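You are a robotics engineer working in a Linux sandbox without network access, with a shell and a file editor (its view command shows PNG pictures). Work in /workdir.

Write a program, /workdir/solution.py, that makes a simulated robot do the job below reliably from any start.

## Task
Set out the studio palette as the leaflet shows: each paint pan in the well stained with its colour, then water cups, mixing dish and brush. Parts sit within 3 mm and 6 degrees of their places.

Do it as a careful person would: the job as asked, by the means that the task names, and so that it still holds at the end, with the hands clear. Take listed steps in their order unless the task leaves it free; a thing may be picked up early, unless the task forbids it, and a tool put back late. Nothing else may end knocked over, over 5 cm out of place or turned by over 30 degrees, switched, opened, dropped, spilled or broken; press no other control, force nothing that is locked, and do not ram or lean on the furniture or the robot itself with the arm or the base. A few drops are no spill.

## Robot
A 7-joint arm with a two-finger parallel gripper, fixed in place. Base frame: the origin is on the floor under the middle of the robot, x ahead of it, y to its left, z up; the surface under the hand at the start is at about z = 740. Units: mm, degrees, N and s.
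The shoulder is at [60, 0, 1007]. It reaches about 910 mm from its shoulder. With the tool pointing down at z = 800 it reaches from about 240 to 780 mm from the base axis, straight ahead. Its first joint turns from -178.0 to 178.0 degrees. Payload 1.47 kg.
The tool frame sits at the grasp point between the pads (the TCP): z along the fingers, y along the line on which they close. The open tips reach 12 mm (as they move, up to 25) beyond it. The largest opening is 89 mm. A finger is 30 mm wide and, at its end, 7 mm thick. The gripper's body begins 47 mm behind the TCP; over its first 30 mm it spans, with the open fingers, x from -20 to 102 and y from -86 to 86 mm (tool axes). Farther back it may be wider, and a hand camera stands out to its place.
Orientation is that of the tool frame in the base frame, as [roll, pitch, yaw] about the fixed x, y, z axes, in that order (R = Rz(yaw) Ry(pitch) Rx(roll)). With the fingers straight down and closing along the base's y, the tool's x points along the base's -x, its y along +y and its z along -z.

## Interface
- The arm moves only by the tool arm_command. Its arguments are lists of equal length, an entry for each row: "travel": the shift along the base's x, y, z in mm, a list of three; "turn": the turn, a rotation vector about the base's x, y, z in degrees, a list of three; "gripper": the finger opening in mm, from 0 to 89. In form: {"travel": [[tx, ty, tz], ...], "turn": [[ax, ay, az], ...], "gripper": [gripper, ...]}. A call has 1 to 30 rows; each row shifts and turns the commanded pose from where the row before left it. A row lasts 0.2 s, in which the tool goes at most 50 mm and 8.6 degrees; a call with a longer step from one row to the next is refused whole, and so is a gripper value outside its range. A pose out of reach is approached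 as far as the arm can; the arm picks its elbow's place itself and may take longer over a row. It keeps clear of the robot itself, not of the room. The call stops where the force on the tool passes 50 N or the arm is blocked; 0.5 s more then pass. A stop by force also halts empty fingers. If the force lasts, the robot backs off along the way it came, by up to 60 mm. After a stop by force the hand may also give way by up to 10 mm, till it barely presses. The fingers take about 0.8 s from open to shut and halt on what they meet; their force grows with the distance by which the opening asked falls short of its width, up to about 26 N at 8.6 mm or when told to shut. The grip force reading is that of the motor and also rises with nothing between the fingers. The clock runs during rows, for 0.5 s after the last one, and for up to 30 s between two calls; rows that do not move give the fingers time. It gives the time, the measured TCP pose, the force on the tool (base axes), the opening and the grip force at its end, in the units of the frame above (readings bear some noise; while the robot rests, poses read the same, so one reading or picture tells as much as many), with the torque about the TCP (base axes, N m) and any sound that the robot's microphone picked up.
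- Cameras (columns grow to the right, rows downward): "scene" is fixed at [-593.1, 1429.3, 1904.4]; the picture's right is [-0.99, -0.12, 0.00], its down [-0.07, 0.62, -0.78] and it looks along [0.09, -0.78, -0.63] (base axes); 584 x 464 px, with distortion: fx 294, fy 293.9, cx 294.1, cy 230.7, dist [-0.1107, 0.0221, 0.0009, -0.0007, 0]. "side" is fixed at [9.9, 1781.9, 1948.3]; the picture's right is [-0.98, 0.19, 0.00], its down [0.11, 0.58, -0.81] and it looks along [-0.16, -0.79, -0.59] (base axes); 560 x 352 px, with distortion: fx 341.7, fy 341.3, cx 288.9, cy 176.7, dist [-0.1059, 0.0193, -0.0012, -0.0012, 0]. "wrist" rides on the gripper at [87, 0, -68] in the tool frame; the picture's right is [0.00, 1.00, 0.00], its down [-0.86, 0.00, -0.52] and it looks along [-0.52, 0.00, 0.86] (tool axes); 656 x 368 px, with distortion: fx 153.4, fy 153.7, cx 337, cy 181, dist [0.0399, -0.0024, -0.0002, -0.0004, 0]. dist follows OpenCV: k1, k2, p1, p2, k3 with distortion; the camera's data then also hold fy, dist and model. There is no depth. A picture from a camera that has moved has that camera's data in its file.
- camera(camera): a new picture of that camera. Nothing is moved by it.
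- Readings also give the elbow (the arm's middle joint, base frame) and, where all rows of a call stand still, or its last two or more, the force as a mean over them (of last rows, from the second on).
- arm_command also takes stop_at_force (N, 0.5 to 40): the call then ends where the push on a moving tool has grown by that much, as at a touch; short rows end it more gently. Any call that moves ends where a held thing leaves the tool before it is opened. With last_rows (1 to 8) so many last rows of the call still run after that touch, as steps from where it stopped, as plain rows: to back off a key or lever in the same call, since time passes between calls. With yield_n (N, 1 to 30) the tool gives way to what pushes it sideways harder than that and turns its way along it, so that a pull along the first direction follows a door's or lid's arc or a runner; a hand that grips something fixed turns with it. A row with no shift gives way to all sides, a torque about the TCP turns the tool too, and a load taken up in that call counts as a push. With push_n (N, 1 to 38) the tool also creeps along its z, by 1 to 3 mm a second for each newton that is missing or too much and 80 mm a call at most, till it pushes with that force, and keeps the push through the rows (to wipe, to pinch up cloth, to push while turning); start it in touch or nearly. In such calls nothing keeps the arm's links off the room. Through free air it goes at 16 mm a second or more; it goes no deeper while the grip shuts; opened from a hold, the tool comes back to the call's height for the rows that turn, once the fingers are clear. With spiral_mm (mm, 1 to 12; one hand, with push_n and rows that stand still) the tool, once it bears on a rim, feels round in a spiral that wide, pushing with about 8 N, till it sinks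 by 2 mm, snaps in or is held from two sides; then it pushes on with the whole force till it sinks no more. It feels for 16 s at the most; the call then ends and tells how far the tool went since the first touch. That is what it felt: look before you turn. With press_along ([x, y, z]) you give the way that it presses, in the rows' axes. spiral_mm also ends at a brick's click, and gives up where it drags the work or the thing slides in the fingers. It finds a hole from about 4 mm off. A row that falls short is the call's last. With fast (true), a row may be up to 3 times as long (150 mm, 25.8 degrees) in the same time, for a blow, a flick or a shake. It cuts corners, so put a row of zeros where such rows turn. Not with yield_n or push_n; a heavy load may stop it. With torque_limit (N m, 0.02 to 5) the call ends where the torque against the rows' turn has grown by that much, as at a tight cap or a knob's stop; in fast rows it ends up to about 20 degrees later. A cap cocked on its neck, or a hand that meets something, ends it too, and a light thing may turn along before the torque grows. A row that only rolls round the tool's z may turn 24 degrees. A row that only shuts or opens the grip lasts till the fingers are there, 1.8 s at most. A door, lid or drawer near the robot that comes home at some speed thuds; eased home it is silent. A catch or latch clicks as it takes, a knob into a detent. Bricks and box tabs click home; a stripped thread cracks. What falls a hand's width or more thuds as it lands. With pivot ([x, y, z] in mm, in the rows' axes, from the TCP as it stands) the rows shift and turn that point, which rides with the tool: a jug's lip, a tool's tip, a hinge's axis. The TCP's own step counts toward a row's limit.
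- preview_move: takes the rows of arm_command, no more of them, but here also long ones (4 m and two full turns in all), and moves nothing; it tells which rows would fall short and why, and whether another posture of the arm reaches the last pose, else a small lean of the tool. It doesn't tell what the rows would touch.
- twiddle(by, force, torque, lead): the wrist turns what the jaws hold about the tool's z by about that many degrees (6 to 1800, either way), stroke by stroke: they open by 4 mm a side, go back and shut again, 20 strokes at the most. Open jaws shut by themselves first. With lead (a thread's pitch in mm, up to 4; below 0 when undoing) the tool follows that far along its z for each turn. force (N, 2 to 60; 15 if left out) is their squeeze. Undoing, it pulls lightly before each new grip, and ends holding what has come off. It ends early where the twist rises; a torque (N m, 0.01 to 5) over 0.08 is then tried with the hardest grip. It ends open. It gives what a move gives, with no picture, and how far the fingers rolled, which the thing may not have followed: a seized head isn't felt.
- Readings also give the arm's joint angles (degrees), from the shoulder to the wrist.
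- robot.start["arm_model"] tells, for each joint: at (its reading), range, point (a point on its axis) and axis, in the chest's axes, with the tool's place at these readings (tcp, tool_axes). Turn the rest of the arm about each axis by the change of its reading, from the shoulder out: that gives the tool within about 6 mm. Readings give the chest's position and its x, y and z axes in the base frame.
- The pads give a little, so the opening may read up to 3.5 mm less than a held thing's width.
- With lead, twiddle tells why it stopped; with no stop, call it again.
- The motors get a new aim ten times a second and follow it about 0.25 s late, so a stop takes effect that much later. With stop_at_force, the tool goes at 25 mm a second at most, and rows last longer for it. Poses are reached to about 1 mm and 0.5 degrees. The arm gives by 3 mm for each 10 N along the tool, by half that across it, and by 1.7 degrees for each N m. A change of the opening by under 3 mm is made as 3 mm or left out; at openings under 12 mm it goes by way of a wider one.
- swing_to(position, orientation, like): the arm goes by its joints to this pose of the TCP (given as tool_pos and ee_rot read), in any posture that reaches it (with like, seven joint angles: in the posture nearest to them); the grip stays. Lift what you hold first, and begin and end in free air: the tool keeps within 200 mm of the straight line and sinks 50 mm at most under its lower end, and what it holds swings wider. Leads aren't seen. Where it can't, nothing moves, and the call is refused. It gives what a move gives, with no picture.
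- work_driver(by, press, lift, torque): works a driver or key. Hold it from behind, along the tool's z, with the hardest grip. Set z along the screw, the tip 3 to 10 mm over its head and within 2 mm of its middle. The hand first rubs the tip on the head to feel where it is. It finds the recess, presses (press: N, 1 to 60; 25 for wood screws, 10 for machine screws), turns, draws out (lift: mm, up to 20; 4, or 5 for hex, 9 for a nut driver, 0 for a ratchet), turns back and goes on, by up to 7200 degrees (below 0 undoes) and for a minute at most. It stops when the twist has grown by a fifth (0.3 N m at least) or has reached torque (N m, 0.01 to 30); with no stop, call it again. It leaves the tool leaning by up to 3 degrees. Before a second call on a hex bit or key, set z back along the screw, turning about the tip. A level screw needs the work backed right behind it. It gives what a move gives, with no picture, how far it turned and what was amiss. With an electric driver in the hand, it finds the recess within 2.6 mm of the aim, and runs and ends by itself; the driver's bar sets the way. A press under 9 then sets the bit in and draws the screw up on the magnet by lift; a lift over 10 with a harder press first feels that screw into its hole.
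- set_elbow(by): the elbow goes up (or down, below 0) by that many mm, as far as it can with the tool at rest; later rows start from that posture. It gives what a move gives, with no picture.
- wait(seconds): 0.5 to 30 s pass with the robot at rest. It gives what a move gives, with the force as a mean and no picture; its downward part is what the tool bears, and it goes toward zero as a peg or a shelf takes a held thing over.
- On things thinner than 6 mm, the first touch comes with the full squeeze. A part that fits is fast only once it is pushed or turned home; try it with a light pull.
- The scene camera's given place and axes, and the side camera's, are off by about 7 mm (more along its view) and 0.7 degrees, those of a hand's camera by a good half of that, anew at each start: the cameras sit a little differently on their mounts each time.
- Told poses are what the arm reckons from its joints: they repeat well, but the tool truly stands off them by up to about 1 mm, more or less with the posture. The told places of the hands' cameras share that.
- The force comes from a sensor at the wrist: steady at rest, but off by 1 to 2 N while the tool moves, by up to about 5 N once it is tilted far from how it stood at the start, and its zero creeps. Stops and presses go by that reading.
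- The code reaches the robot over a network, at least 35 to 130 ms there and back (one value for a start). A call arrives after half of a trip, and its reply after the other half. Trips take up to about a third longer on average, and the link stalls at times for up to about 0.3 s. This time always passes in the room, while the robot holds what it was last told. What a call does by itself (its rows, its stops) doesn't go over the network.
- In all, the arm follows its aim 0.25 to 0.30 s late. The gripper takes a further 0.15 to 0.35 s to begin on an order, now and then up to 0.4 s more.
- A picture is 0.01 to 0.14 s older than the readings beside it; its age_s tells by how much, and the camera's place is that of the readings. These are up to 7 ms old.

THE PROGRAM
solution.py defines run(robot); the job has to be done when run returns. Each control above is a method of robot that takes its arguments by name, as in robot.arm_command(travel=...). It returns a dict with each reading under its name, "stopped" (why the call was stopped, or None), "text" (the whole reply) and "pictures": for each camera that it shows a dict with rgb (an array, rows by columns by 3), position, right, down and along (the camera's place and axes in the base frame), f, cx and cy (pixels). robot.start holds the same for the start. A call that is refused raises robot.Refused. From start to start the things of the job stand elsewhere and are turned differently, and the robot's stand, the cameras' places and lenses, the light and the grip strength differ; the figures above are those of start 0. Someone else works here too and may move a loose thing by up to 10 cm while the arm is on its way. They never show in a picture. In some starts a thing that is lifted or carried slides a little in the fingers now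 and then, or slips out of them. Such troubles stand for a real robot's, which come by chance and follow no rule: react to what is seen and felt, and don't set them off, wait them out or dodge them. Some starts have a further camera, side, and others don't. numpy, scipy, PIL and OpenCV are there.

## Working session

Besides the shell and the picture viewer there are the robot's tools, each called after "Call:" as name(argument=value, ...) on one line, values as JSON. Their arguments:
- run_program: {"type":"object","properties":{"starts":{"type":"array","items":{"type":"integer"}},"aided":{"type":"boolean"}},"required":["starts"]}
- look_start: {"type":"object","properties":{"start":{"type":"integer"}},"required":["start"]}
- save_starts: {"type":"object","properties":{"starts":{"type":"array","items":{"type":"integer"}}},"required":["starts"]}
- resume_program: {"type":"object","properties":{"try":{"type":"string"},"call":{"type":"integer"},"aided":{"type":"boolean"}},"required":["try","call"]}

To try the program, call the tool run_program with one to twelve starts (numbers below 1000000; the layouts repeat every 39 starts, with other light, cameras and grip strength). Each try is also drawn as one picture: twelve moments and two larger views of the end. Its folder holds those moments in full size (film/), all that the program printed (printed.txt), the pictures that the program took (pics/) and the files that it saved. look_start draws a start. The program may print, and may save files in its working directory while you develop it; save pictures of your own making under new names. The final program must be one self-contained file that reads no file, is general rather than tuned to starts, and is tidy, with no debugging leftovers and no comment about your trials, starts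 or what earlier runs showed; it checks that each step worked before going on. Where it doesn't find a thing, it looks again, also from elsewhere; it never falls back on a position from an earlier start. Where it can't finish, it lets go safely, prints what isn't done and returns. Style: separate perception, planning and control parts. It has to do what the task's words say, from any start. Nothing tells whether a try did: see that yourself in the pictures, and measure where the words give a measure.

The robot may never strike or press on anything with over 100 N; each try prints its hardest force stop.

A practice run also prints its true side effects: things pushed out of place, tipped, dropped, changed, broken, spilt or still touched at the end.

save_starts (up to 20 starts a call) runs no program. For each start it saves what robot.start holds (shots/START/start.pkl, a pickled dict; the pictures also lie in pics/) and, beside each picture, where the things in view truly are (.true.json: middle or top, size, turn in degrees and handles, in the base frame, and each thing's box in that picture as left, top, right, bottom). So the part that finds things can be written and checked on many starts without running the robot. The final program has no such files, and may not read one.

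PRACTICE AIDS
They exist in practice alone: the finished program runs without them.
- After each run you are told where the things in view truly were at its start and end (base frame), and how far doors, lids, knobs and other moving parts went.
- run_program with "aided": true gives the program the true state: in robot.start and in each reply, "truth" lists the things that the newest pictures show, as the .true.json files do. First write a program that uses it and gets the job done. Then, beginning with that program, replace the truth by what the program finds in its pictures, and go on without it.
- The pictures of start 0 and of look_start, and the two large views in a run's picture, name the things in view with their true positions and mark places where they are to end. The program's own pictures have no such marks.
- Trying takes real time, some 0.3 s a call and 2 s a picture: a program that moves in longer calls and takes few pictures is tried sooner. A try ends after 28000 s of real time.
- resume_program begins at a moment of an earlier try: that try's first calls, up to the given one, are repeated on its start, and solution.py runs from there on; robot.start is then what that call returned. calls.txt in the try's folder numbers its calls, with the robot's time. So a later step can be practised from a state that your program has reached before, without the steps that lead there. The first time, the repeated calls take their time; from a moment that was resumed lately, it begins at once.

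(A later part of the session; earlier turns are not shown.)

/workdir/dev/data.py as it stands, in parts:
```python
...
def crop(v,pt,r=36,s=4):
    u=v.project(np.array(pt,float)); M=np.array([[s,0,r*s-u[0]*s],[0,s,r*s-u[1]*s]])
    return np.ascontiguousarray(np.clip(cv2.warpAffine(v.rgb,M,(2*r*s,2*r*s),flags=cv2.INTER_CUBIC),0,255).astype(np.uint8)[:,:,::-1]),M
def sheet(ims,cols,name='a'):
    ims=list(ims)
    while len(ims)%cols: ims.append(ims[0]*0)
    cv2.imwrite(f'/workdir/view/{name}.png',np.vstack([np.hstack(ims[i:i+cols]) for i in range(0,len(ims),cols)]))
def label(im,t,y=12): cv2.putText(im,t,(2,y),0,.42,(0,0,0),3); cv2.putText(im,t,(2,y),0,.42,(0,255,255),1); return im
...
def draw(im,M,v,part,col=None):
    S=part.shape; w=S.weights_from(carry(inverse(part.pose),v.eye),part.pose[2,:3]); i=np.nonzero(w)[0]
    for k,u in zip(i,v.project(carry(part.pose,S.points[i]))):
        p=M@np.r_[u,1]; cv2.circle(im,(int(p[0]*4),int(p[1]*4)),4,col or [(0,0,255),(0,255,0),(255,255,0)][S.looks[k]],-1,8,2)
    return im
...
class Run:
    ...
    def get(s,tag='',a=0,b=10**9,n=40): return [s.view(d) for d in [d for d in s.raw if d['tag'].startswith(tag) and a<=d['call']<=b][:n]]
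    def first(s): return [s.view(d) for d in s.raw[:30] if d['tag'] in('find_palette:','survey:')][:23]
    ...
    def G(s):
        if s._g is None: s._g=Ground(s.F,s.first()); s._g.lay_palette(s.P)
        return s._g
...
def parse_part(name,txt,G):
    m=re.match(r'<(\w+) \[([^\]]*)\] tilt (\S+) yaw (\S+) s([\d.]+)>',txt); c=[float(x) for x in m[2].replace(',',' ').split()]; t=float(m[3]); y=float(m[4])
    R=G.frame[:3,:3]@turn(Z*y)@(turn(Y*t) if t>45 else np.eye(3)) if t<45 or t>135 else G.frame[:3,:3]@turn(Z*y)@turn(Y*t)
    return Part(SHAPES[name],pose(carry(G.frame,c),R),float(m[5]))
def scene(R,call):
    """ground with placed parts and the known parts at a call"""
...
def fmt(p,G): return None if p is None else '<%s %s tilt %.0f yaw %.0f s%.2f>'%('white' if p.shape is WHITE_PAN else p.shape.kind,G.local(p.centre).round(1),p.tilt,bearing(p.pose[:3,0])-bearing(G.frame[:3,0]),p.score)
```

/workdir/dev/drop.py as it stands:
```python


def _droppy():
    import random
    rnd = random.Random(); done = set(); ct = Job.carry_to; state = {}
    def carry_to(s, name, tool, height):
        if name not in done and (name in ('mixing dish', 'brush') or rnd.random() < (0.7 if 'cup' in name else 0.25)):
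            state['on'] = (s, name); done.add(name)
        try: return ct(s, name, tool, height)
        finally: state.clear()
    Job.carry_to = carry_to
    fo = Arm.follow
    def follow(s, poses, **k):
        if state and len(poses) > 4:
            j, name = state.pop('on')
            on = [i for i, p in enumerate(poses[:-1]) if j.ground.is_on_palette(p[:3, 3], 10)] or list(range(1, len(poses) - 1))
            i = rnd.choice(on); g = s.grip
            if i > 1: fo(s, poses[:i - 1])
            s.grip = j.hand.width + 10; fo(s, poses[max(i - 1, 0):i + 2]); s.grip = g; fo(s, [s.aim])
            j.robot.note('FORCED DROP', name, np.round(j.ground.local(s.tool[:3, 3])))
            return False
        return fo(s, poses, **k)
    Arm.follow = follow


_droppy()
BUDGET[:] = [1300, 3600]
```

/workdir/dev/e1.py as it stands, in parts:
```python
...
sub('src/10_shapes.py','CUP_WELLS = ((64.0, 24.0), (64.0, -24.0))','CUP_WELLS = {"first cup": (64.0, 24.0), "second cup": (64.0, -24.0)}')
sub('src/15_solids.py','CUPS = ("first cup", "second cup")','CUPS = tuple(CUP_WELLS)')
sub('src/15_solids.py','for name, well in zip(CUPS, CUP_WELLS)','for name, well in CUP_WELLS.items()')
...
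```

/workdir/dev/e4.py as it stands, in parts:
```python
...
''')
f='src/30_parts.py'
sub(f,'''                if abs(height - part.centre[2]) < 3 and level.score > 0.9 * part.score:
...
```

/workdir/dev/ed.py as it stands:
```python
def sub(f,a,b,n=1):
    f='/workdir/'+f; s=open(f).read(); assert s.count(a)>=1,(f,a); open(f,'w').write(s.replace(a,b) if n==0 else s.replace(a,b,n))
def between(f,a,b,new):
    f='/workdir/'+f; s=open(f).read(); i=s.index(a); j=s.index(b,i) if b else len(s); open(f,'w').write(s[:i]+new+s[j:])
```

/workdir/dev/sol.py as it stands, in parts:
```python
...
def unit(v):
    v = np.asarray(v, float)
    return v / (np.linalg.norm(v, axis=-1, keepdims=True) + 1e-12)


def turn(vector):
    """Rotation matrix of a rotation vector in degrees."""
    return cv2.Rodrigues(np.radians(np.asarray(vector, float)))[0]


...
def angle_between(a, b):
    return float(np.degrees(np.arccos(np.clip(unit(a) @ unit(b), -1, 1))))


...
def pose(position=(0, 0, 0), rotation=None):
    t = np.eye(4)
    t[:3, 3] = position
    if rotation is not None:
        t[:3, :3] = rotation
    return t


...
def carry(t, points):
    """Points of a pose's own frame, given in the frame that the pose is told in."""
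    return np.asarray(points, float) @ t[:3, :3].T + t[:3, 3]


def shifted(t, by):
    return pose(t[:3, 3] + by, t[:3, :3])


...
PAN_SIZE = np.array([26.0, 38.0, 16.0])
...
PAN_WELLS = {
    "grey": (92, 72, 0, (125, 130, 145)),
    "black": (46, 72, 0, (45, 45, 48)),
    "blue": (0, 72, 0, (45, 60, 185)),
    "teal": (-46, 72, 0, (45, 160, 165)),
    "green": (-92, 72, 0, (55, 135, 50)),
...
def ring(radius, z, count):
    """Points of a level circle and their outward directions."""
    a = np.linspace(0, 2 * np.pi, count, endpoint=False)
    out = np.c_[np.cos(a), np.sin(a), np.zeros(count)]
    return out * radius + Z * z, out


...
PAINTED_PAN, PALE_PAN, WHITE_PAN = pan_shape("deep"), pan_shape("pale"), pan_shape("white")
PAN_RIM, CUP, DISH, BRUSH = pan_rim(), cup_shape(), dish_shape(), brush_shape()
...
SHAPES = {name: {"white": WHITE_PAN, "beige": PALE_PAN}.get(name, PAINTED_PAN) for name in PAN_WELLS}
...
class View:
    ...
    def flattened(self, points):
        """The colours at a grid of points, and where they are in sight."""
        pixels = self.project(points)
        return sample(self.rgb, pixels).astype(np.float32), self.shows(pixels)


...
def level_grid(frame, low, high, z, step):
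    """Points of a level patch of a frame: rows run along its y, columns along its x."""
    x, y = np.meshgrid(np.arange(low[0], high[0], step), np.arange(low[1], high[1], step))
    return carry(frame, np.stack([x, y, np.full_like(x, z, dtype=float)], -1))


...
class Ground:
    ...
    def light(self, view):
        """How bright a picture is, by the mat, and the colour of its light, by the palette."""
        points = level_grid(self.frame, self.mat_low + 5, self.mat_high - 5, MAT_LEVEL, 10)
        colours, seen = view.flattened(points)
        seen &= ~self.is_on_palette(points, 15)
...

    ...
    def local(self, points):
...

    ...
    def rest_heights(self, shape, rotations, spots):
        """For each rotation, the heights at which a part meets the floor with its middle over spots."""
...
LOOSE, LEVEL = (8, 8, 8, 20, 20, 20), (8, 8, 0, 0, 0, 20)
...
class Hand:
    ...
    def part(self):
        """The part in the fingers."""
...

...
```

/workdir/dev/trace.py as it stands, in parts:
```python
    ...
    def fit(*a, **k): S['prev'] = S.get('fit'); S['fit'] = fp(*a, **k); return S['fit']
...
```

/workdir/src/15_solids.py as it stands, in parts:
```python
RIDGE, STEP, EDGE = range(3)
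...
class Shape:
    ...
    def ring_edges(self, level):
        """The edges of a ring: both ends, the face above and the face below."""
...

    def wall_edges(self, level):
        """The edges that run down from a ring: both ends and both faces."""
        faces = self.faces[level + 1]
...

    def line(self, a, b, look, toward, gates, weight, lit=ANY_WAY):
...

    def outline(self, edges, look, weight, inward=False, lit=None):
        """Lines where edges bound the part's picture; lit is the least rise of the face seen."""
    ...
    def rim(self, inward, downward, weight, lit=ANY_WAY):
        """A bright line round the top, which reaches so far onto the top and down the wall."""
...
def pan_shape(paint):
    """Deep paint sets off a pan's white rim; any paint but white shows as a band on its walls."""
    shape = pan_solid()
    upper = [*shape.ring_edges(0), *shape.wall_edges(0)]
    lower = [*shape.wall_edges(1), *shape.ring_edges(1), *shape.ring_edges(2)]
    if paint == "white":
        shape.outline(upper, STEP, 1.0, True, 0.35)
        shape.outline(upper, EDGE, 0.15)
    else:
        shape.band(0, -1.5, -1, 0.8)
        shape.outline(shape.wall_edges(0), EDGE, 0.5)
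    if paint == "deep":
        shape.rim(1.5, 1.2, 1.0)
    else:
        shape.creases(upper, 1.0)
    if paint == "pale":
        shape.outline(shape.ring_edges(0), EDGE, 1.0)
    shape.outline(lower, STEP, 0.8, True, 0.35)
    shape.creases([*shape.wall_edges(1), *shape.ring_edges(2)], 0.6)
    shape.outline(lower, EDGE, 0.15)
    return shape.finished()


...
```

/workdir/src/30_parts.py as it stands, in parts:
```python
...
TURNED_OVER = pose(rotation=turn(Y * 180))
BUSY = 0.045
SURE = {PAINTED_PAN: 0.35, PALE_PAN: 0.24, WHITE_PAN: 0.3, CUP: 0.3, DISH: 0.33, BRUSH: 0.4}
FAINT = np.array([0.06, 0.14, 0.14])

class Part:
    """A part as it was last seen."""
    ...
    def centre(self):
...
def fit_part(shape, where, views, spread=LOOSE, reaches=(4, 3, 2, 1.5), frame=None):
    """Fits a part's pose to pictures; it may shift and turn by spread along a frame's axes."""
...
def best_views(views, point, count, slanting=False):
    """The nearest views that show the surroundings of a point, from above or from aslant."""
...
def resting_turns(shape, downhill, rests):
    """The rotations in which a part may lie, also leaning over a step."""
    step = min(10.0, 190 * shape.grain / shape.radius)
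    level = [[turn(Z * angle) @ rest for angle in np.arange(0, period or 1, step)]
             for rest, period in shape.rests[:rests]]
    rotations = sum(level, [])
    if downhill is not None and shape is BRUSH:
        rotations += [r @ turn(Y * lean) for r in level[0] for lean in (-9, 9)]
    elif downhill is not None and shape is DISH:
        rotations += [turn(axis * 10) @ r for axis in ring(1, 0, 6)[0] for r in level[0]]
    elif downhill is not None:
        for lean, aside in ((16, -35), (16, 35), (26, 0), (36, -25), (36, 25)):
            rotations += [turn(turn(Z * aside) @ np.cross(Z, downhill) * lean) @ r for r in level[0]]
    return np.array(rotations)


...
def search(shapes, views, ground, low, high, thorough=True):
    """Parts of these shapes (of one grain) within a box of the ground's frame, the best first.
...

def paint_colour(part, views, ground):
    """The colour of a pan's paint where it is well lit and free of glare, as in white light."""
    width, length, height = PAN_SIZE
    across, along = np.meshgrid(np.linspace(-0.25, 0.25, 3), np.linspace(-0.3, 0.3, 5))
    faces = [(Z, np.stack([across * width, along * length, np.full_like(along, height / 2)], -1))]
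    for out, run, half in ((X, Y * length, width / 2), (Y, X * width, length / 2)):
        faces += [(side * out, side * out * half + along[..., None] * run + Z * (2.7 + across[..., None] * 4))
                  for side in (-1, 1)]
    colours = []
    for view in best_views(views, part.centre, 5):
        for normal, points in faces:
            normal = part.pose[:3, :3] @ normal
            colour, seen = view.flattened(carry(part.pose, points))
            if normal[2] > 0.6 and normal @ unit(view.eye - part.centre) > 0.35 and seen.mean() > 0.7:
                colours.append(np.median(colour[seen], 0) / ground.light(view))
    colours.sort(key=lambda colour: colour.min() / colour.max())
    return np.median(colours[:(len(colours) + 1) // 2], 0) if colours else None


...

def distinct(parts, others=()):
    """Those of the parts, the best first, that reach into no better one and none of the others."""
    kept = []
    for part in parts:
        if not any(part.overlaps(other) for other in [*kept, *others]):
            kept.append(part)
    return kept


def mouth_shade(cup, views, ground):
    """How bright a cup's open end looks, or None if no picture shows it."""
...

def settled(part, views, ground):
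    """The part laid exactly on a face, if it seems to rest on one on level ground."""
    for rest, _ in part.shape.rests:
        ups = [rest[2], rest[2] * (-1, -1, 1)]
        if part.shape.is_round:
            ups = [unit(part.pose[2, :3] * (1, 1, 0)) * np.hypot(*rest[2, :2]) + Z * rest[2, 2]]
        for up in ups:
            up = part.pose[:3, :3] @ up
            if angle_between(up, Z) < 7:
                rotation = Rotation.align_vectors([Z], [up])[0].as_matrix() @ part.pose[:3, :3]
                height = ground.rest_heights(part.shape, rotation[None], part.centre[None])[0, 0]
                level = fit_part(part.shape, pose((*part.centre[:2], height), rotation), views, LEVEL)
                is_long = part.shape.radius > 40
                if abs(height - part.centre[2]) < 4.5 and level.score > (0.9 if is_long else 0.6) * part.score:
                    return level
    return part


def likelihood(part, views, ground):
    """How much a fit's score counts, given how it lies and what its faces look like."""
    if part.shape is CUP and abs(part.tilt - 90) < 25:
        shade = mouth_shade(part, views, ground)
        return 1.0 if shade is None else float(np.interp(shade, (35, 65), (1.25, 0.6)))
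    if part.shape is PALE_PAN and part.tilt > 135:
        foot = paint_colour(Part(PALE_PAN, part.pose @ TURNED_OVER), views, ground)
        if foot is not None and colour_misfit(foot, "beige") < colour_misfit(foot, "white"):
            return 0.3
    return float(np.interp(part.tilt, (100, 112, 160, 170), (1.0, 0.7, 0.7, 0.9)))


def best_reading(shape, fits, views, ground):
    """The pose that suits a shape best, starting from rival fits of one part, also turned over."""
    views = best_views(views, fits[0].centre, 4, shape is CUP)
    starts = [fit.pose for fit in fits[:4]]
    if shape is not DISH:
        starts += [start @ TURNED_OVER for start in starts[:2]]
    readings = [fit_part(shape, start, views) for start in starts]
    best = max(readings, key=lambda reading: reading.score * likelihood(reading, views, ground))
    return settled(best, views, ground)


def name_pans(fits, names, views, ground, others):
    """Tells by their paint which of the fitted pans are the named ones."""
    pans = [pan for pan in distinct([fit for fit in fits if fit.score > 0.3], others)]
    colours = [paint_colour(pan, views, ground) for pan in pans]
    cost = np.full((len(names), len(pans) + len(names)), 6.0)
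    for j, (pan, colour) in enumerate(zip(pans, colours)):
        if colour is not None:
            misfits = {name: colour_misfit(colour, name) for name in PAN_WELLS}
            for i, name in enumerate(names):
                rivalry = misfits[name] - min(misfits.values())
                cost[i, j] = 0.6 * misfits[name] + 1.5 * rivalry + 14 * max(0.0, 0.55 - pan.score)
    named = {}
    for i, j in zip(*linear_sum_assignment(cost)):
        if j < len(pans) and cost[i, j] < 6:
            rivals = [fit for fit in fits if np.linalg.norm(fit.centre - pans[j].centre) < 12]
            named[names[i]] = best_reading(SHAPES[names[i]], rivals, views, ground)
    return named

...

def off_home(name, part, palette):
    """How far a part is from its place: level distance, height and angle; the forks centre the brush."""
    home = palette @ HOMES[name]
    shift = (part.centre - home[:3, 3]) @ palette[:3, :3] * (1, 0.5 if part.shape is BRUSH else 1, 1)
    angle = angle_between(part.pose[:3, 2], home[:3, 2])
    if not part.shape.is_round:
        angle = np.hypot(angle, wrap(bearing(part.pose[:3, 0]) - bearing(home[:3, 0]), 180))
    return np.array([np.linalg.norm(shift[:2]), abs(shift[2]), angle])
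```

```bash
cd /workdir/dev; export OMP_NUM_THREADS=1; cat > e.py <<'E'
from ed import *
f='src/30_parts.py'
between(f,'def paint_colour','def distinct','''def wall_colours(pan, views, ground, heights):
    """For each wall of a pan in sight: which way it faces and its colours at some heights, as in white light."""
    along = np.linspace(-0.3, 0.3, 5)[None, :, None]
    for view in best_views(views, pan.centre, 5):
        for out, run in ((X, Y), (-X, Y), (Y, X), (-Y, X)):
            points = (out / 2 + along * run) * PAN_SIZE + Z * np.reshape(heights, (-1, 1, 1))
            colours, seen = view.flattened(carry(pan.pose, points))
            normal = pan.pose[:3, :3] @ out
            if normal @ unit(view.eye - pan.centre) > 0.3 and seen.mean() > 0.7:
                yield normal, np.median(colours, 1) / ground.light(view)


def lit_colour(pan, views, ground):
    """The colour of a pan's paint where it is well lit and free of glare, or None."""
    colours = [np.median(rows, 0) for normal, rows in wall_colours(pan, views, ground, (1.7, 2.7, 3.7))
               if normal[2] > 0.6]
    top = level_grid(pan.pose, (-6.5, -11), (7, 12), PAN_SIZE[2] / 2, 5.5)
    for view in best_views(views, pan.centre, 5):
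        colour, seen = view.flattened(top)
        if pan.tilt < 53 and pan.pose[:3, 2] @ unit(view.eye - pan.centre) > 0.35 and seen.mean() > 0.7:
            colours.append(np.median(colour[seen], 0) / ground.light(view))
    colours.sort(key=lambda colour: colour.min() / colour.max())
    return np.median(colours[:(len(colours) + 1) // 2], 0) if colours else None


def colour_misfits(colour, scatter=1.0):
    """How far a colour is from each paint, in units of the usual scatter."""
    off = np.log(colour + 20) - np.log(np.array([well[3] for well in PAN_WELLS.values()]) + 20.0)
    shade = off.mean(1)
    misfits = np.hypot(np.linalg.norm(off - shade[:, None], axis=1) / 0.08, shade / 0.16) / scatter
    return dict(zip(PAN_WELLS, misfits))


def paint_misfits(pan, views, ground):
    """How far a pan's paint is from each named one, or None; face down it shows only its shaded band."""
    if pan.tilt < 135:
        colour = lit_colour(pan, views, ground)
        return None if colour is None else colour_misfits(colour)
    colours = [colour for _, rows in wall_colours(pan, views, ground, (1.5, 3.5)) for colour in rows]
    return colour_misfits(np.mean(sorted(colours, key=min)[:2], 0) / WALL_SHADE, 1.6) if colours else None


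def naming_cost(misfits, name):
    """How much speaks against a name: its paint's misfit, and more where another suits better."""
    return 0.6 * misfits[name] + 1.5 * (misfits[name] - min(misfits.values()))


''')
sub(f,'BUSY = 0.045\n','BUSY = 0.045\nWALL_SHADE = 0.36\n')
between(f,'def likelihood','def off_home','''def likelihood(part, views, ground):
    """How much a fit's score counts, given how it lies and what its faces look like."""
    floor = ground.rest_heights(part.shape, part.pose[None, :3, :3], part.centre + ring(3, 0, 6)[0]).min()
    sound = float(np.interp(floor - part.centre[2], (1.5, 3.5), (1.0, 0.6)))
    if part.shape is CUP and abs(part.tilt - 90) < 25:
        shade = mouth_shade(part, views, ground)
        return sound * (1.0 if shade is None else float(np.interp(shade, (35, 65), (1.25, 0.6))))
    if part.shape in (PAINTED_PAN, PALE_PAN) and part.tilt > 135:
        foot = paint_misfits(Part(part.shape, part.pose @ TURNED_OVER), views, ground)
        return sound * (1.0 if foot is None else 1.3 if naming_cost(foot, "white") < 2.5 else 0.3)
    return sound * float(np.interp(part.tilt, (100, 112, 160, 170), (1.0, 0.7, 0.7, 0.9)))


def best_reading(shape, fits, views, ground):
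    """The pose that suits a shape best, starting from rival fits of one part, also turned over."""
    views = best_views(views, fits[0].centre, 4, shape is CUP)
    starts = [fit.pose for fit in fits[:4]]
    if shape is not DISH:
        starts += [laid_down(shape, start @ TURNED_OVER, ground) for start in starts[:2]]
    readings = [settled(fit_part(shape, start, views), views, ground) for start in starts]
    return max(readings, key=lambda reading: reading.score * likelihood(reading, views, ground))


def pan_costs(pan, views, ground):
    """How much speaks against each name for a pan. One that looks white may be another lying face down."""
    if pan.tilt > 135:
        pan = Part(pan.shape, pan.pose @ TURNED_OVER, pan.score) if pan.shape is WHITE_PAN else pan
    misfits = paint_misfits(pan, views, ground)
    costs = {name: naming_cost(misfits, name) if misfits else np.inf for name in PAN_WELLS}
    if pan.tilt < 45 and costs["white"] < 3:
        turned = fit_part(PAINTED_PAN, laid_down(pan.shape, pan.pose @ TURNED_OVER, ground), views)
        band = paint_misfits(turned, views, ground) if turned.score > 0.2 else None
        if band:
            costs = {name: costs[name] + np.clip(naming_cost(band, name) - 3, 0, 6) if name == "white"
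                     else min(costs[name], 1.5 + naming_cost(band, name) / 2) for name in costs}
    return costs


def name_pans(fits, names, views, ground, others):
    """Tells by their paint which of the fitted pans are the named ones."""
    pans = distinct([fit for fit in fits if fit.score > 0.3], others)
    cost = np.full((len(names), len(pans) + len(names)), 6.0)
    for j, pan in enumerate(pans):
        costs = pan_costs(pan, best_views(views, pan.centre, 5), ground)
        cost[:, j] = [min(costs[name] + 14 * max(0.0, 0.55 - pan.score), 7) for name in names]
    named = {}
    for i, j in zip(*linear_sum_assignment(cost)):
        if j < len(pans) and cost[i, j] < 6:
            rivals = [fit for fit in fits if np.linalg.norm(fit.centre - pans[j].centre) < 12]
            named[names[i]] = best_reading(SHAPES[names[i]], rivals, views, ground)
    return named


def candidates(name, views, ground, low, high, others):
    """What may be the named part within a box of the ground's frame, the likeliest first."""
    shape = SHAPES[name]
    if shape.kind == "pan":
        fits = search([PAINTED_PAN, WHITE_PAN], views, ground, low, high)
        return list(name_pans(fits, [name], views, ground, others).values())
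    fits = [fit for fit in search([shape], views, ground, low, high) if fit.score > 0.6 * SURE[shape]]
    return [best_reading(shape, [fit for fit in fits if np.linalg.norm(fit.centre - best.centre) < 12], views, ground)
            for best in distinct(fits, others)[:3]]


def confirmed(name, part, views, ground):
    """The part fitted anew if the pictures still show it about where it was, or None."""
    found, sure = best_reading(part.shape, [part], views, ground), SURE[part.shape]
    if name in PAN_WELLS:
        if pan_costs(found, views, ground)[name] > 8:
            return None
        sure *= 0.7 if found.tilt > 135 else 1.0
    shift = np.linalg.norm(found.centre - part.centre)
    seen_twice = part.score > sure and shift < 2.5 and angle_between(found.pose[:3, 2], part.pose[:3, 2]) < 8
    return found if shift < 8 and found.score > sure + (-0.05 if seen_twice else 0.05) else None


''')
sub(f,'def settled(','''def laid_down(shape, where, ground):
    """A pose moved up or down till the part meets the floor, if that is but a little way."""
    gap = ground.rest_heights(shape, where[None, :3, :3], where[None, :3, 3])[0, 0] - where[2, 3]
    return shifted(where, Z * gap) if abs(gap) < 6 else where


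def settled(''')
sub(f,'''    elif downhill is not None:
        for lean, aside''','''    elif downhill is not None and shape is CUP:
        rotations += [turn(axis * lean) for lean in (15, 30, 45) for axis in ring(1, 0, 8 + lean // 5)[0]]
        rotations += [r @ turn(Y * lean) for r in level[1][::2] for lean in (-18, 18)]
    elif downhill is not None:
        for lean, aside''')
E
python3 e.py; ./build.sh log.py trace.py drop.py
cat > t1.py <<'E'
from data import *
cases=[('015_start7',455,475,(431,135,772),'pink'),('015_start11',297,330,(425,422,765),'teal'),('015_start12',489,520,(468,341,770),'purple'),('015_start12',682,730,(465,407,765),'brown'),('015_start12',885,920,(278,481,759),'yellow'),('015_start12',1036,1062,(563,222,759),'orange'),('015_start16',293,322,(-68,-9,1),'white'),('015_start16',361,375,(-122,23,1),'white')]
for run,a,b,pt,name in cases:
    R=Run(run); G,parts,placed=scene(R,a); pt=np.array(pt,float); pt=pt if pt[2]>200 else carry(G.frame,pt); vs=R.get('seek',a,b,30); s=G.local(pt)[:2]
    print(run,name,G.local(pt).round())
    for grp in (vs[:2],vs[2:5],vs[5:8]):
        if not grp: continue
        c=candidates(name,grp,G,s-16,s+16,[]); w=candidates('white' if name!='white' else 'grey',grp,G,s-16,s+16,[])
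        print('   ',grp[0].call,[fmt(f,G) for f in c],c and fmt(confirmed(name,c[0],grp,G),G),'| other',[fmt(f,G) for f in w])
E
python3 t1.py
```

```text
015_start7 pink [140. -94.   8.]
    460 ['<pan [139.8 -94.    8. ] tilt 180 yaw 6 s0.37>'] <pan [139.8 -94.    8. ] tilt 180 yaw 6 s0.37> | other ['<white [139.9 -94.    8. ] tilt 180 yaw 5 s0.42>']
    466 ['<pan [139.8 -94.3   8. ] tilt 180 yaw 5 s0.38>'] <pan [139.7 -94.3   8. ] tilt 180 yaw 5 s0.38> | other ['<white [139.6 -92.6   8. ] tilt 0 yaw 186 s0.43>']
    475 ['<pan [139.8 -94.8   8. ] tilt 180 yaw 6 s0.35>'] <pan [139.8 -94.8   8. ] tilt 180 yaw 6 s0.35> | other ['<white [136.6 -92.6   9. ] tilt 8 yaw 188 s0.54>']
015_start11 teal [-17.   4.   1.]
    302 [] [] | other ['<white [-15.5  -0.5   1. ] tilt 180 yaw -58 s0.30>']
    308 ['<pan [-15.4  -0.4   1. ] tilt 180 yaw -58 s0.31>'] <pan [-15.4  -0.4   1. ] tilt 180 yaw -58 s0.31> | other ['<white [-15.   -1.2  -3.1] tilt 8 yaw 121 s0.45>']
    317 [] [] | other ['<white [-16.3   1.3   1. ] tilt 0 yaw 122 s0.39>']
015_start12 purple [ 19. -23.   6.]
    494 ['<pan [ 17.6 -23.1   5.8] tilt 166 yaw -88 s0.37>'] <pan [ 17.6 -23.1   5.8] tilt 166 yaw -88 s0.37> | other []
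    500 ['<pan [ 17.5 -23.2   5.5] tilt 167 yaw -88 s0.36>'] <pan [ 17.5 -23.2   5.4] tilt 166 yaw -88 s0.36> | other ['<white [ 17.5 -23.2   5.3] tilt 167 yaw -88 s0.38>']
    509 ['<pan [ 17.2 -22.8   4.8] tilt 165 yaw -87 s0.37>'] <pan [ 17.2 -22.8   4.7] tilt 165 yaw -87 s0.37> | other ['<white [ 18.  -22.1   2.2] tilt 9 yaw 91 s0.51>']
015_start12 brown [-29.  21.   1.]
    687 [] [] | other ['<white [-27.6  23.5   6. ] tilt 171 yaw -77 s0.39>']
    693 ['<pan [-29.3  21.9   1. ] tilt 180 yaw -75 s0.38>'] <pan [-29.3  21.9   1. ] tilt 180 yaw -75 s0.38> | other []
    702 ['<pan [-29.1  22.1   1. ] tilt 180 yaw -76 s0.39>'] <pan [-29.1  22.1   1. ] tilt 180 yaw -76 s0.39> | other ['<white [-29.   22.2   1. ] tilt 180 yaw -76 s0.44>']
015_start12 yellow [-214.  -58.   -5.]
    890 ['<pan [-213.7  -58.8   -5. ] tilt 180 yaw -76 s0.36>'] <pan [-213.7  -58.8   -5. ] tilt 180 yaw -76 s0.36> | other []
    896 ['<pan [-213.6  -58.7   -5. ] tilt 180 yaw -76 s0.46>'] <pan [-213.6  -58.7   -5. ] tilt 180 yaw -76 s0.46> | other []
    905 ['<pan [-213.7  -58.6   -5. ] tilt 180 yaw -76 s0.45>'] <pan [-213.7  -58.6   -5. ] tilt 180 yaw -76 s0.45> | other ['<white [-212.7  -58.6   -5. ] tilt 0 yaw 104 s0.64>']
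015_start12 orange [171. -40.  -5.]
    1041 ['<pan [171.3 -39.4  -5. ] tilt 180 yaw -16 s0.46>'] None | other []
    1047 [] [] | other ['<white [170.6 -39.8  -5. ] tilt 0 yaw 164 s0.54>']
    1056 [] [] | other ['<white [170.7 -39.4  -5. ] tilt 0 yaw 163 s0.54>']
015_start16 white [-68.  -9.   1.]
    295 ['<white [-69.7  -8.4   1. ] tilt 0 yaw 175 s0.41>'] <white [-69.7  -8.4   1. ] tilt 0 yaw 175 s0.41> | other ['<pan [-69.4 -10.4   1. ] tilt 180 yaw -4 s0.25>']
    301 ['<white [-69.4  -9.6   1. ] tilt 0 yaw 175 s0.44>'] <white [-69.4  -9.6   1. ] tilt 0 yaw 175 s0.44> | other ['<pan [-70.1 -10.9   1. ] tilt 180 yaw -5 s0.31>']
    310 ['<white [-71.   -8.9   1. ] tilt 0 yaw 175 s0.34>'] <white [-71.   -8.9   1. ] tilt 0 yaw 175 s0.33> | other ['<pan [-69.9 -10.5   1. ] tilt 180 yaw -4 s0.27>']
015_start16 white [-122.   23.    1.]
    363 ['<white [-122.1   23.2    1. ] tilt 180 yaw -90 s0.29>'] <white [-122.1   23.2    1. ] tilt 180 yaw -90 s0.29> | other ['<pan [-127.1   25.2    8. ] tilt 180 yaw -91 s0.16>']
    369 ['<white [-120.4   23.5    1. ] tilt 180 yaw -90 s0.25>'] <white [-120.4   23.5    1. ] tilt 180 yaw -90 s0.25> | other []
```

```bash
cd /workdir/dev; export OMP_NUM_THREADS=1; cat > t4.py <<'E'
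from data import *
DOWN=[('015_start7',455,475,(139.8,-94.2,8),180,6,'pink'),('015_start11',297,330,(-15.4,-.4,1),180,-58,'teal'),('015_start12',682,730,(-29.2,22,1),180,-76,'brown'),('015_start12',885,920,(-213.6,-58.7,-5),180,-76,'yellow'),('015_start12',1036,1062,(171.3,-39.4,-5),180,-16,'orange'),('015_start16',293,343,(-69.7,-10,1),180,-4,'white'),('015_start16',361,375,(-122,23,1),180,-90,'white')]
def down():
    for run,a,b,c,t,y,name in DOWN:
        R=Run(run); G,parts,placed=scene(R,a); p=parse_part(name,'<pan [%f %f %f] tilt %d yaw %d s0.5>'%(*c,t,y),G)
        yield R,G,R.get('seek',a,b,30),p,name
if __name__=='__main__':
  ims=[]
  for R,G,vs,p,name in down():
    vs=best_views(vs,p.centre,4); p=fit_part(p.shape,p.pose,vs,LEVEL)
    for v in (vs[0],vs[2]):
        im,M=crop(v,p.centre,30,4); ims.append(label(im.copy(),name+' %.2f'%p.score)); 
        if v is vs[0]: ims.append(draw(im,M,v,p))
  sheet(ims,6)
E
python3 t4.py
```

```text
(no output)
```

View /workdir/view/a.png

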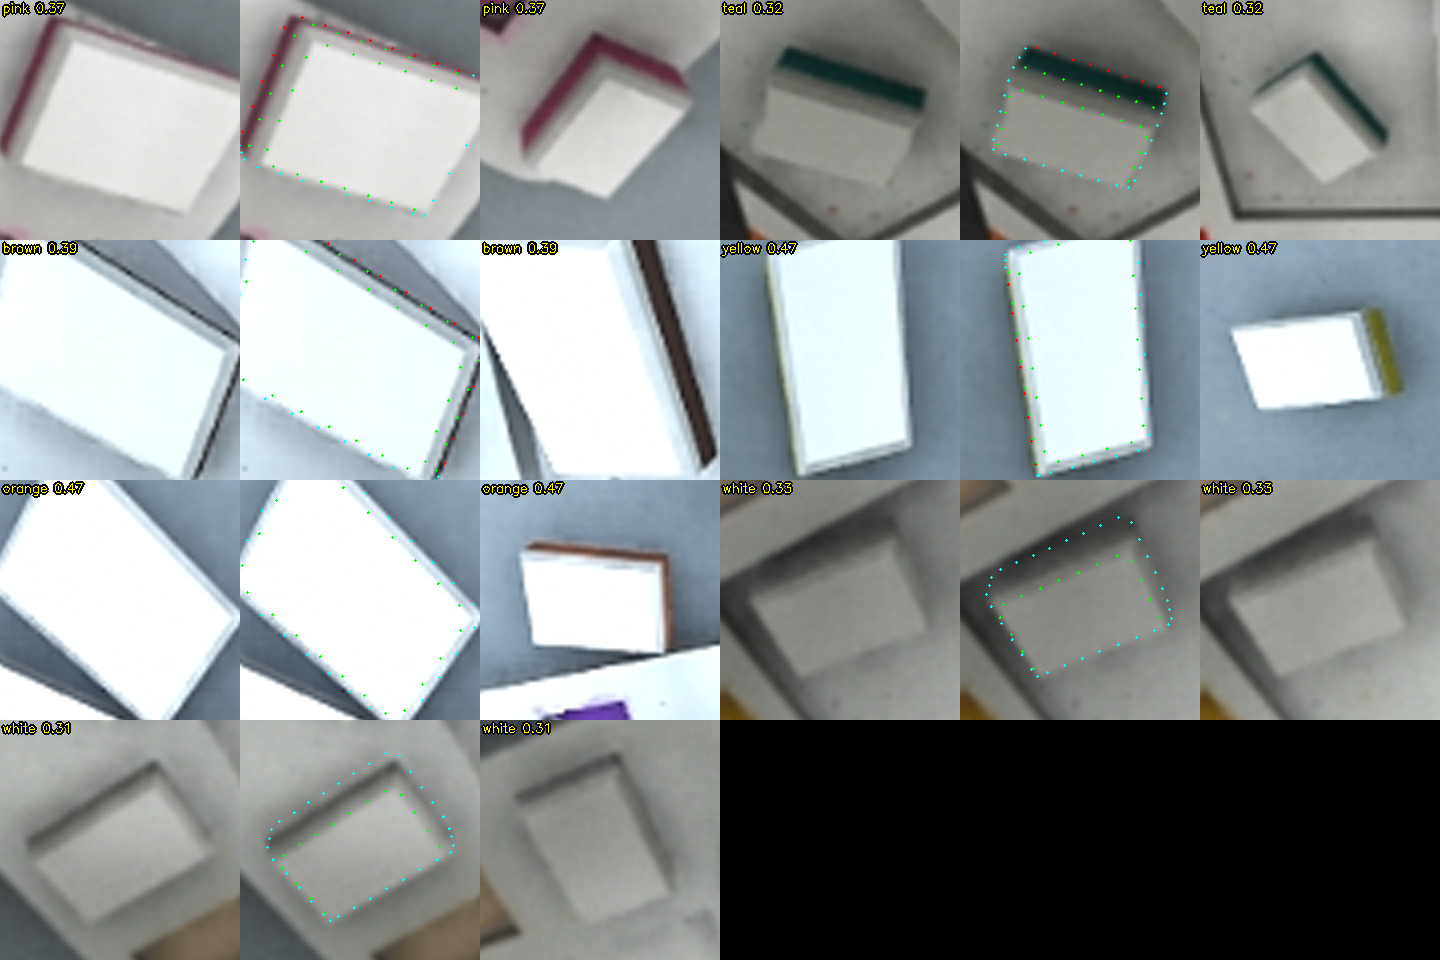

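```bash
cd /workdir/dev; export OMP_NUM_THREADS=1; cat > e.py <<'E'
from ed import *
f='src/15_solids.py'
sub(f,'''        shape.outline(shape.wall_edges(0), EDGE, 0.5)
    if paint == "deep":
        shape.rim(1.5, 1.2, 1.0)
''','''        shape.outline(shape.wall_edges(0), EDGE, 0.5)
        for a, b, _, out in shape.ring_edges(0):
            shape.line(a - Z, b - Z, STEP, Z, (out, out), 0.8, (*-Z, 0.7))
    if paint == "deep":
        shape.rim(1.5, 1.2, 1.0, (*Z, -0.7))
''')
f='src/30_parts.py'
between(f,'def wall_colours','def lit_colour','''def wall_colours(pan, views, ground, heights, least=0.0):
    """For each wall of a pan that shows so many pixels high: which way it faces and its colours at some heights."""
    along = np.linspace(-0.3, 0.3, 5)[None, :, None]
    for view in best_views(views, pan.centre, 5):
        for out, run in ((X, Y), (-X, Y), (Y, X), (-Y, X)):
            points = carry(pan.pose, (out / 2 + along * run) * PAN_SIZE + Z * np.reshape(heights, (-1, 1, 1)))
            colours, seen = view.flattened(points)
            normal, sight = pan.pose[:3, :3] @ out, view.eye - points[0, 2]
            facing = normal @ unit(sight)
            if facing > 0.25 and seen.mean() > 0.7 and facing * PAN_SIZE[2] * view.focal[0] > least * np.linalg.norm(sight):
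                yield normal, np.median(colours, 1) / ground.light(view)


''')
sub(f,'wall_colours(pan, views, ground, (1.5, 3.5))','wall_colours(pan, views, ground, (1.5, 3.5), 4)')
sub(f,'''1.3 if naming_cost(foot, "white") < 2.5 else 0.3)''','''1.3 if looks_white(foot) else 0.3)''')
sub(f,'''def naming_cost(''','''def looks_white(misfits):
    return misfits["white"] < min(misfits.values()) + 0.5


def naming_cost(''')
between(f,'def pan_costs','def name_pans','''def pan_costs(pan, views, ground):
    """How much speaks against each name for a pan. One that looks white may be another lying face down."""
    upright = Part(pan.shape, pan.pose @ TURNED_OVER) if pan.tilt > 135 else pan
    misfits = paint_misfits(upright, views, ground)
    costs = {name: naming_cost(misfits, name) if misfits else 4.0 for name in PAN_WELLS}
    if misfits and upright.tilt < 45 and looks_white(misfits):
        turned = fit_part(PAINTED_PAN, laid_down(pan.shape, upright.pose @ TURNED_OVER, ground), views)
        band = paint_misfits(turned, views, ground)
        for name in PAN_WELLS if turned.score > 0.25 else ():
            cost = naming_cost(band, name) if band else 3.0
            costs[name] = costs[name] + np.clip(cost - 3, 0, 6) if name == "white" else min(costs[name], 1 + cost / 2)
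    return costs


''')
E
python3 e.py; ./build.sh log.py trace.py drop.py; python3 t1.py
```

```text
015_start7 pink [140. -94.   8.]
    460 ['<pan [139.8 -94.    8. ] tilt 180 yaw 5 s0.51>'] <pan [139.8 -94.    8. ] tilt 180 yaw 5 s0.51> | other ['<white [139.9 -94.    8. ] tilt 180 yaw 5 s0.42>']
    466 ['<pan [139.5 -94.1   8. ] tilt 180 yaw 5 s0.47>'] <pan [139.5 -94.1   8. ] tilt 180 yaw 5 s0.47> | other ['<white [139.6 -92.6   8. ] tilt 0 yaw 186 s0.43>']
    475 ['<pan [139.7 -94.6   8. ] tilt 180 yaw 6 s0.51>'] <pan [139.7 -94.6   8. ] tilt 180 yaw 6 s0.51> | other ['<white [137.5 -93.    8. ] tilt 8 yaw 188 s0.54>']
015_start11 teal [-17.   4.   1.]
    302 [] [] | other ['<white [-15.5  -0.5   1. ] tilt 180 yaw -58 s0.30>']
    308 ['<pan [-15.4  -0.4   1. ] tilt 180 yaw -58 s0.45>'] <pan [-15.4  -0.4   1. ] tilt 180 yaw -58 s0.45> | other ['<white [-15.   -1.2  -3.1] tilt 8 yaw 121 s0.45>']
    317 [] [] | other ['<white [-16.3   1.3   1. ] tilt 0 yaw 122 s0.39>']
015_start12 purple [ 19. -23.   6.]
    494 ['<pan [ 17.5 -23.2   5.8] tilt 166 yaw -88 s0.53>'] <pan [ 17.5 -23.2   5.8] tilt 166 yaw -88 s0.53> | other []
    500 ['<pan [ 17.3 -23.1   5.7] tilt 167 yaw -88 s0.48>'] <pan [ 17.3 -23.1   5.7] tilt 167 yaw -88 s0.48> | other ['<white [ 17.5 -23.1   5.2] tilt 167 yaw -88 s0.39>']
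    509 ['<pan [ 17.2 -22.7   5.2] tilt 166 yaw -88 s0.48>'] <pan [ 17.2 -22.7   5.2] tilt 166 yaw -88 s0.48> | other ['<white [ 18.  -22.1   2.2] tilt 9 yaw 92 s0.51>']
015_start12 brown [-29.  21.   1.]
    687 ['<pan [-29.1  21.5   1. ] tilt 180 yaw -76 s0.40>'] <pan [-29.1  21.5   1. ] tilt 180 yaw -76 s0.40> | other ['<white [-27.6  23.5   6. ] tilt 171 yaw -77 s0.39>']
    693 ['<pan [-29.2  21.7   1. ] tilt 180 yaw -75 s0.49>'] <pan [-29.2  21.7   1. ] tilt 180 yaw -75 s0.49> | other []
    702 ['<pan [-29.   22.1   1. ] tilt 180 yaw -76 s0.57>'] <pan [-29.   22.1   1. ] tilt 180 yaw -76 s0.57> | other ['<white [-29.   22.2   1. ] tilt 180 yaw -76 s0.44>']
015_start12 yellow [-214.  -58.   -5.]
    890 ['<pan [-212.7  -57.4    0.4] tilt 170 yaw -78 s0.51>'] <pan [-212.1  -57.2    2.3] tilt 170 yaw -78 s0.49> | other []
    896 ['<pan [-213.7  -58.7   -5. ] tilt 180 yaw -76 s0.54>'] <pan [-213.7  -58.7   -5. ] tilt 180 yaw -76 s0.54> | other []
    905 ['<pan [-213.7  -58.6   -5. ] tilt 180 yaw -76 s0.52>'] <pan [-213.8  -58.6   -5. ] tilt 180 yaw -76 s0.52> | other ['<white [-212.7  -58.6   -5. ] tilt 0 yaw 104 s0.64>']
015_start12 orange [171. -40.  -5.]
    1041 ['<pan [171.3 -39.4  -5. ] tilt 180 yaw -16 s0.49>'] <pan [171.3 -39.4  -5. ] tilt 180 yaw -16 s0.49> | other []
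    1047 [] [] | other ['<white [170.6 -39.8  -5. ] tilt 0 yaw 164 s0.54>']
    1056 [] [] | other ['<white [170.7 -39.4  -5. ] tilt 0 yaw 163 s0.54>']
015_start16 white [-68.  -9.   1.]
    295 ['<white [-69.7  -8.4   1. ] tilt 0 yaw 175 s0.41>'] <white [-69.7  -8.4   1. ] tilt 0 yaw 175 s0.41> | other ['<pan [-69.5 -10.    1. ] tilt 180 yaw -3 s0.37>']
    301 ['<white [-69.4  -9.6   1. ] tilt 0 yaw 175 s0.44>'] <white [-69.4  -9.6   1. ] tilt 0 yaw 175 s0.44> | other ['<pan [-70.2 -10.7   1. ] tilt 180 yaw -4 s0.38>']
    310 ['<white [-71.   -8.9   1. ] tilt 0 yaw 175 s0.34>'] <white [-71.   -8.9   1. ] tilt 0 yaw 175 s0.33> | other ['<pan [-69.9 -10.4   1. ] tilt 180 yaw -4 s0.31>']
015_start16 white [-122.   23.    1.]
    363 ['<white [-122.1   23.2    1. ] tilt 180 yaw -90 s0.29>'] None | other ['<pan [-121.5   22.9    1.7] tilt 173 yaw -92 s0.29>']
    369 ['<white [-120.5   23.5    1. ] tilt 180 yaw -90 s0.25>'] <white [-120.4   23.5    1. ] tilt 180 yaw -90 s0.25> | other []
```

```bash
cd /workdir/dev; export OMP_NUM_THREADS=1; cat > t5.py <<'E'
from t4 import *
def top(m): return m and ' '.join('%s %.1f'%(k,m[k]) for k in sorted(m,key=m.get)[:3])
for R,G,vs,p,name in down():
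    print(name)
    for grp in (vs[:2],vs[2:5],vs[5:8]):
        if not grp: continue
        s=G.local(p.centre)[:2]; f=search([PAINTED_PAN,WHITE_PAN],grp,G,s-16,s+16)[0]
        up=Part(f.shape,f.pose@TURNED_OVER) if f.tilt>135 else f
        t=fit_part(PAINTED_PAN,laid_down(f.shape,up.pose@TURNED_OVER,G),grp); b=paint_misfits(t,grp,G)
        cols=[c for _,rows in wall_colours(t,grp,G,(1.5,3.5),4) for c in rows]
        print('  ',lit_colour(up,grp,G).round(),top(paint_misfits(up,grp,G)),'| %.2f'%t.score,cols and (np.mean(sorted(cols,key=min)[:2],0)/.36).round(),top(b),'own %.1f white %.1f'%(b[name],b['white']) if b else '','| cost %.1f'%pan_costs(f,grp,G)[name])
E
python3 t5.py
```

```text
pink
   [217. 219. 221.] white 0.4 grey 3.0 beige 3.5 | 0.51 [214. 109. 149.] pink 0.7 beige 2.9 grey 3.6 own 0.7 white 3.7 | cost 1.2
   [198. 201. 201.] white 0.9 grey 2.5 beige 3.3 | 0.49 [247. 131. 175.] pink 1.0 beige 2.8 white 3.4 own 1.0 white 3.4 | cost 1.3
   [207. 208. 210.] white 0.7 grey 2.7 beige 3.3 | 0.51 [257. 153. 189.] pink 1.6 beige 2.3 white 2.8 own 1.6 white 2.8 | cost 1.5
teal
   [154. 155. 153.] grey 1.5 white 2.3 beige 3.1 | 0.48 [ 37. 117. 114.] teal 1.4 grey 5.3 blue 5.5 own 1.4 white 6.4 | cost 20.3
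   [175. 176. 176.] white 1.6 grey 1.9 beige 3.1 | 0.45 [ 78. 133. 129.] grey 2.4 white 3.6 black 3.7 own 3.9 white 3.6 | cost 3.2
   [191. 192. 193.] white 1.1 grey 2.3 beige 3.2 | 0.42 [104. 157. 153.] grey 1.8 white 2.7 beige 3.9 own 4.5 white 2.7 | cost 4.4
brown
   [199. 193. 184.] white 1.5 beige 2.5 grey 2.7 | 0.47 [] None  | cost 2.5
   [202. 196. 188.] white 1.4 beige 2.5 grey 2.8 | 0.48 [72. 59. 54.] black 1.7 brown 1.7 grey 3.1 own 1.7 white 4.7 | cost 1.6
   [209. 196. 187.] white 1.6 beige 2.3 grey 3.0 | 0.57 [109.  83.  72.] brown 1.4 beige 2.3 black 2.9 own 1.4 white 4.0 | cost 1.4
yellow
   [204. 203. 194.] white 1.2 beige 2.8 grey 2.8 | 0.48 [225. 214.  62.] gold 2.0 yellow 2.5 orange 3.3 own 2.5 white 7.2 | cost 2.2
   [212. 202. 193.] white 1.4 beige 2.5 grey 3.0 | 0.54 [212. 202.  62.] gold 2.1 yellow 2.8 orange 3.4 own 2.8 white 6.9 | cost 2.4
   [205. 198. 189.] white 1.4 beige 2.5 grey 2.8 | 0.53 [193. 188.  72.] gold 2.9 beige 3.7 yellow 4.0 own 4.0 white 5.8 | cost 3.0
orange
   [226. 211. 202.] white 1.4 beige 2.5 grey 3.3 | 0.46 [166.  90.  64.] brown 2.1 beige 3.3 pink 4.0 own 4.4 white 5.6 | cost 4.1
   [208. 195. 186.] white 1.6 beige 2.3 grey 3.0 | 0.52 [285. 247. 238.] white 1.3 beige 1.8 grey 2.8 own 8.2 white 1.3 | cost 8.6
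   [209. 196. 187.] white 1.6 beige 2.3 grey 3.0 | 0.53 [242. 199. 186.] beige 1.0 white 1.7 grey 2.6 own 7.6 white 1.7 | cost 8.2
white
   [233. 236. 237.] white 0.3 grey 3.4 beige 3.6 | 0.40 [171. 176. 173.] white 1.1 grey 1.2 beige 2.0 own 1.1 white 1.1 | cost 0.2
   [231. 234. 235.] white 0.3 grey 3.3 beige 3.6 | 0.37 [202. 207. 204.] white 0.5 grey 1.7 beige 2.0 own 0.5 white 0.5 | cost 0.2
   [175. 177. 177.] white 1.6 grey 1.9 beige 3.1 | 0.32 [214. 219. 216.] white 0.4 grey 1.8 beige 2.1 own 0.4 white 0.4 | cost 0.9
white
   [191. 193. 193.] white 1.1 grey 2.3 beige 3.2 | 0.29 [270. 274. 274.] white 0.6 beige 2.6 grey 2.6 own 0.6 white 0.6 | cost 0.7
   [192. 194. 195.] white 1.1 grey 2.3 beige 3.2 | 0.26 [272. 279. 275.] white 0.7 beige 2.6 grey 2.7 own 0.7 white 0.7 | cost 0.6
```

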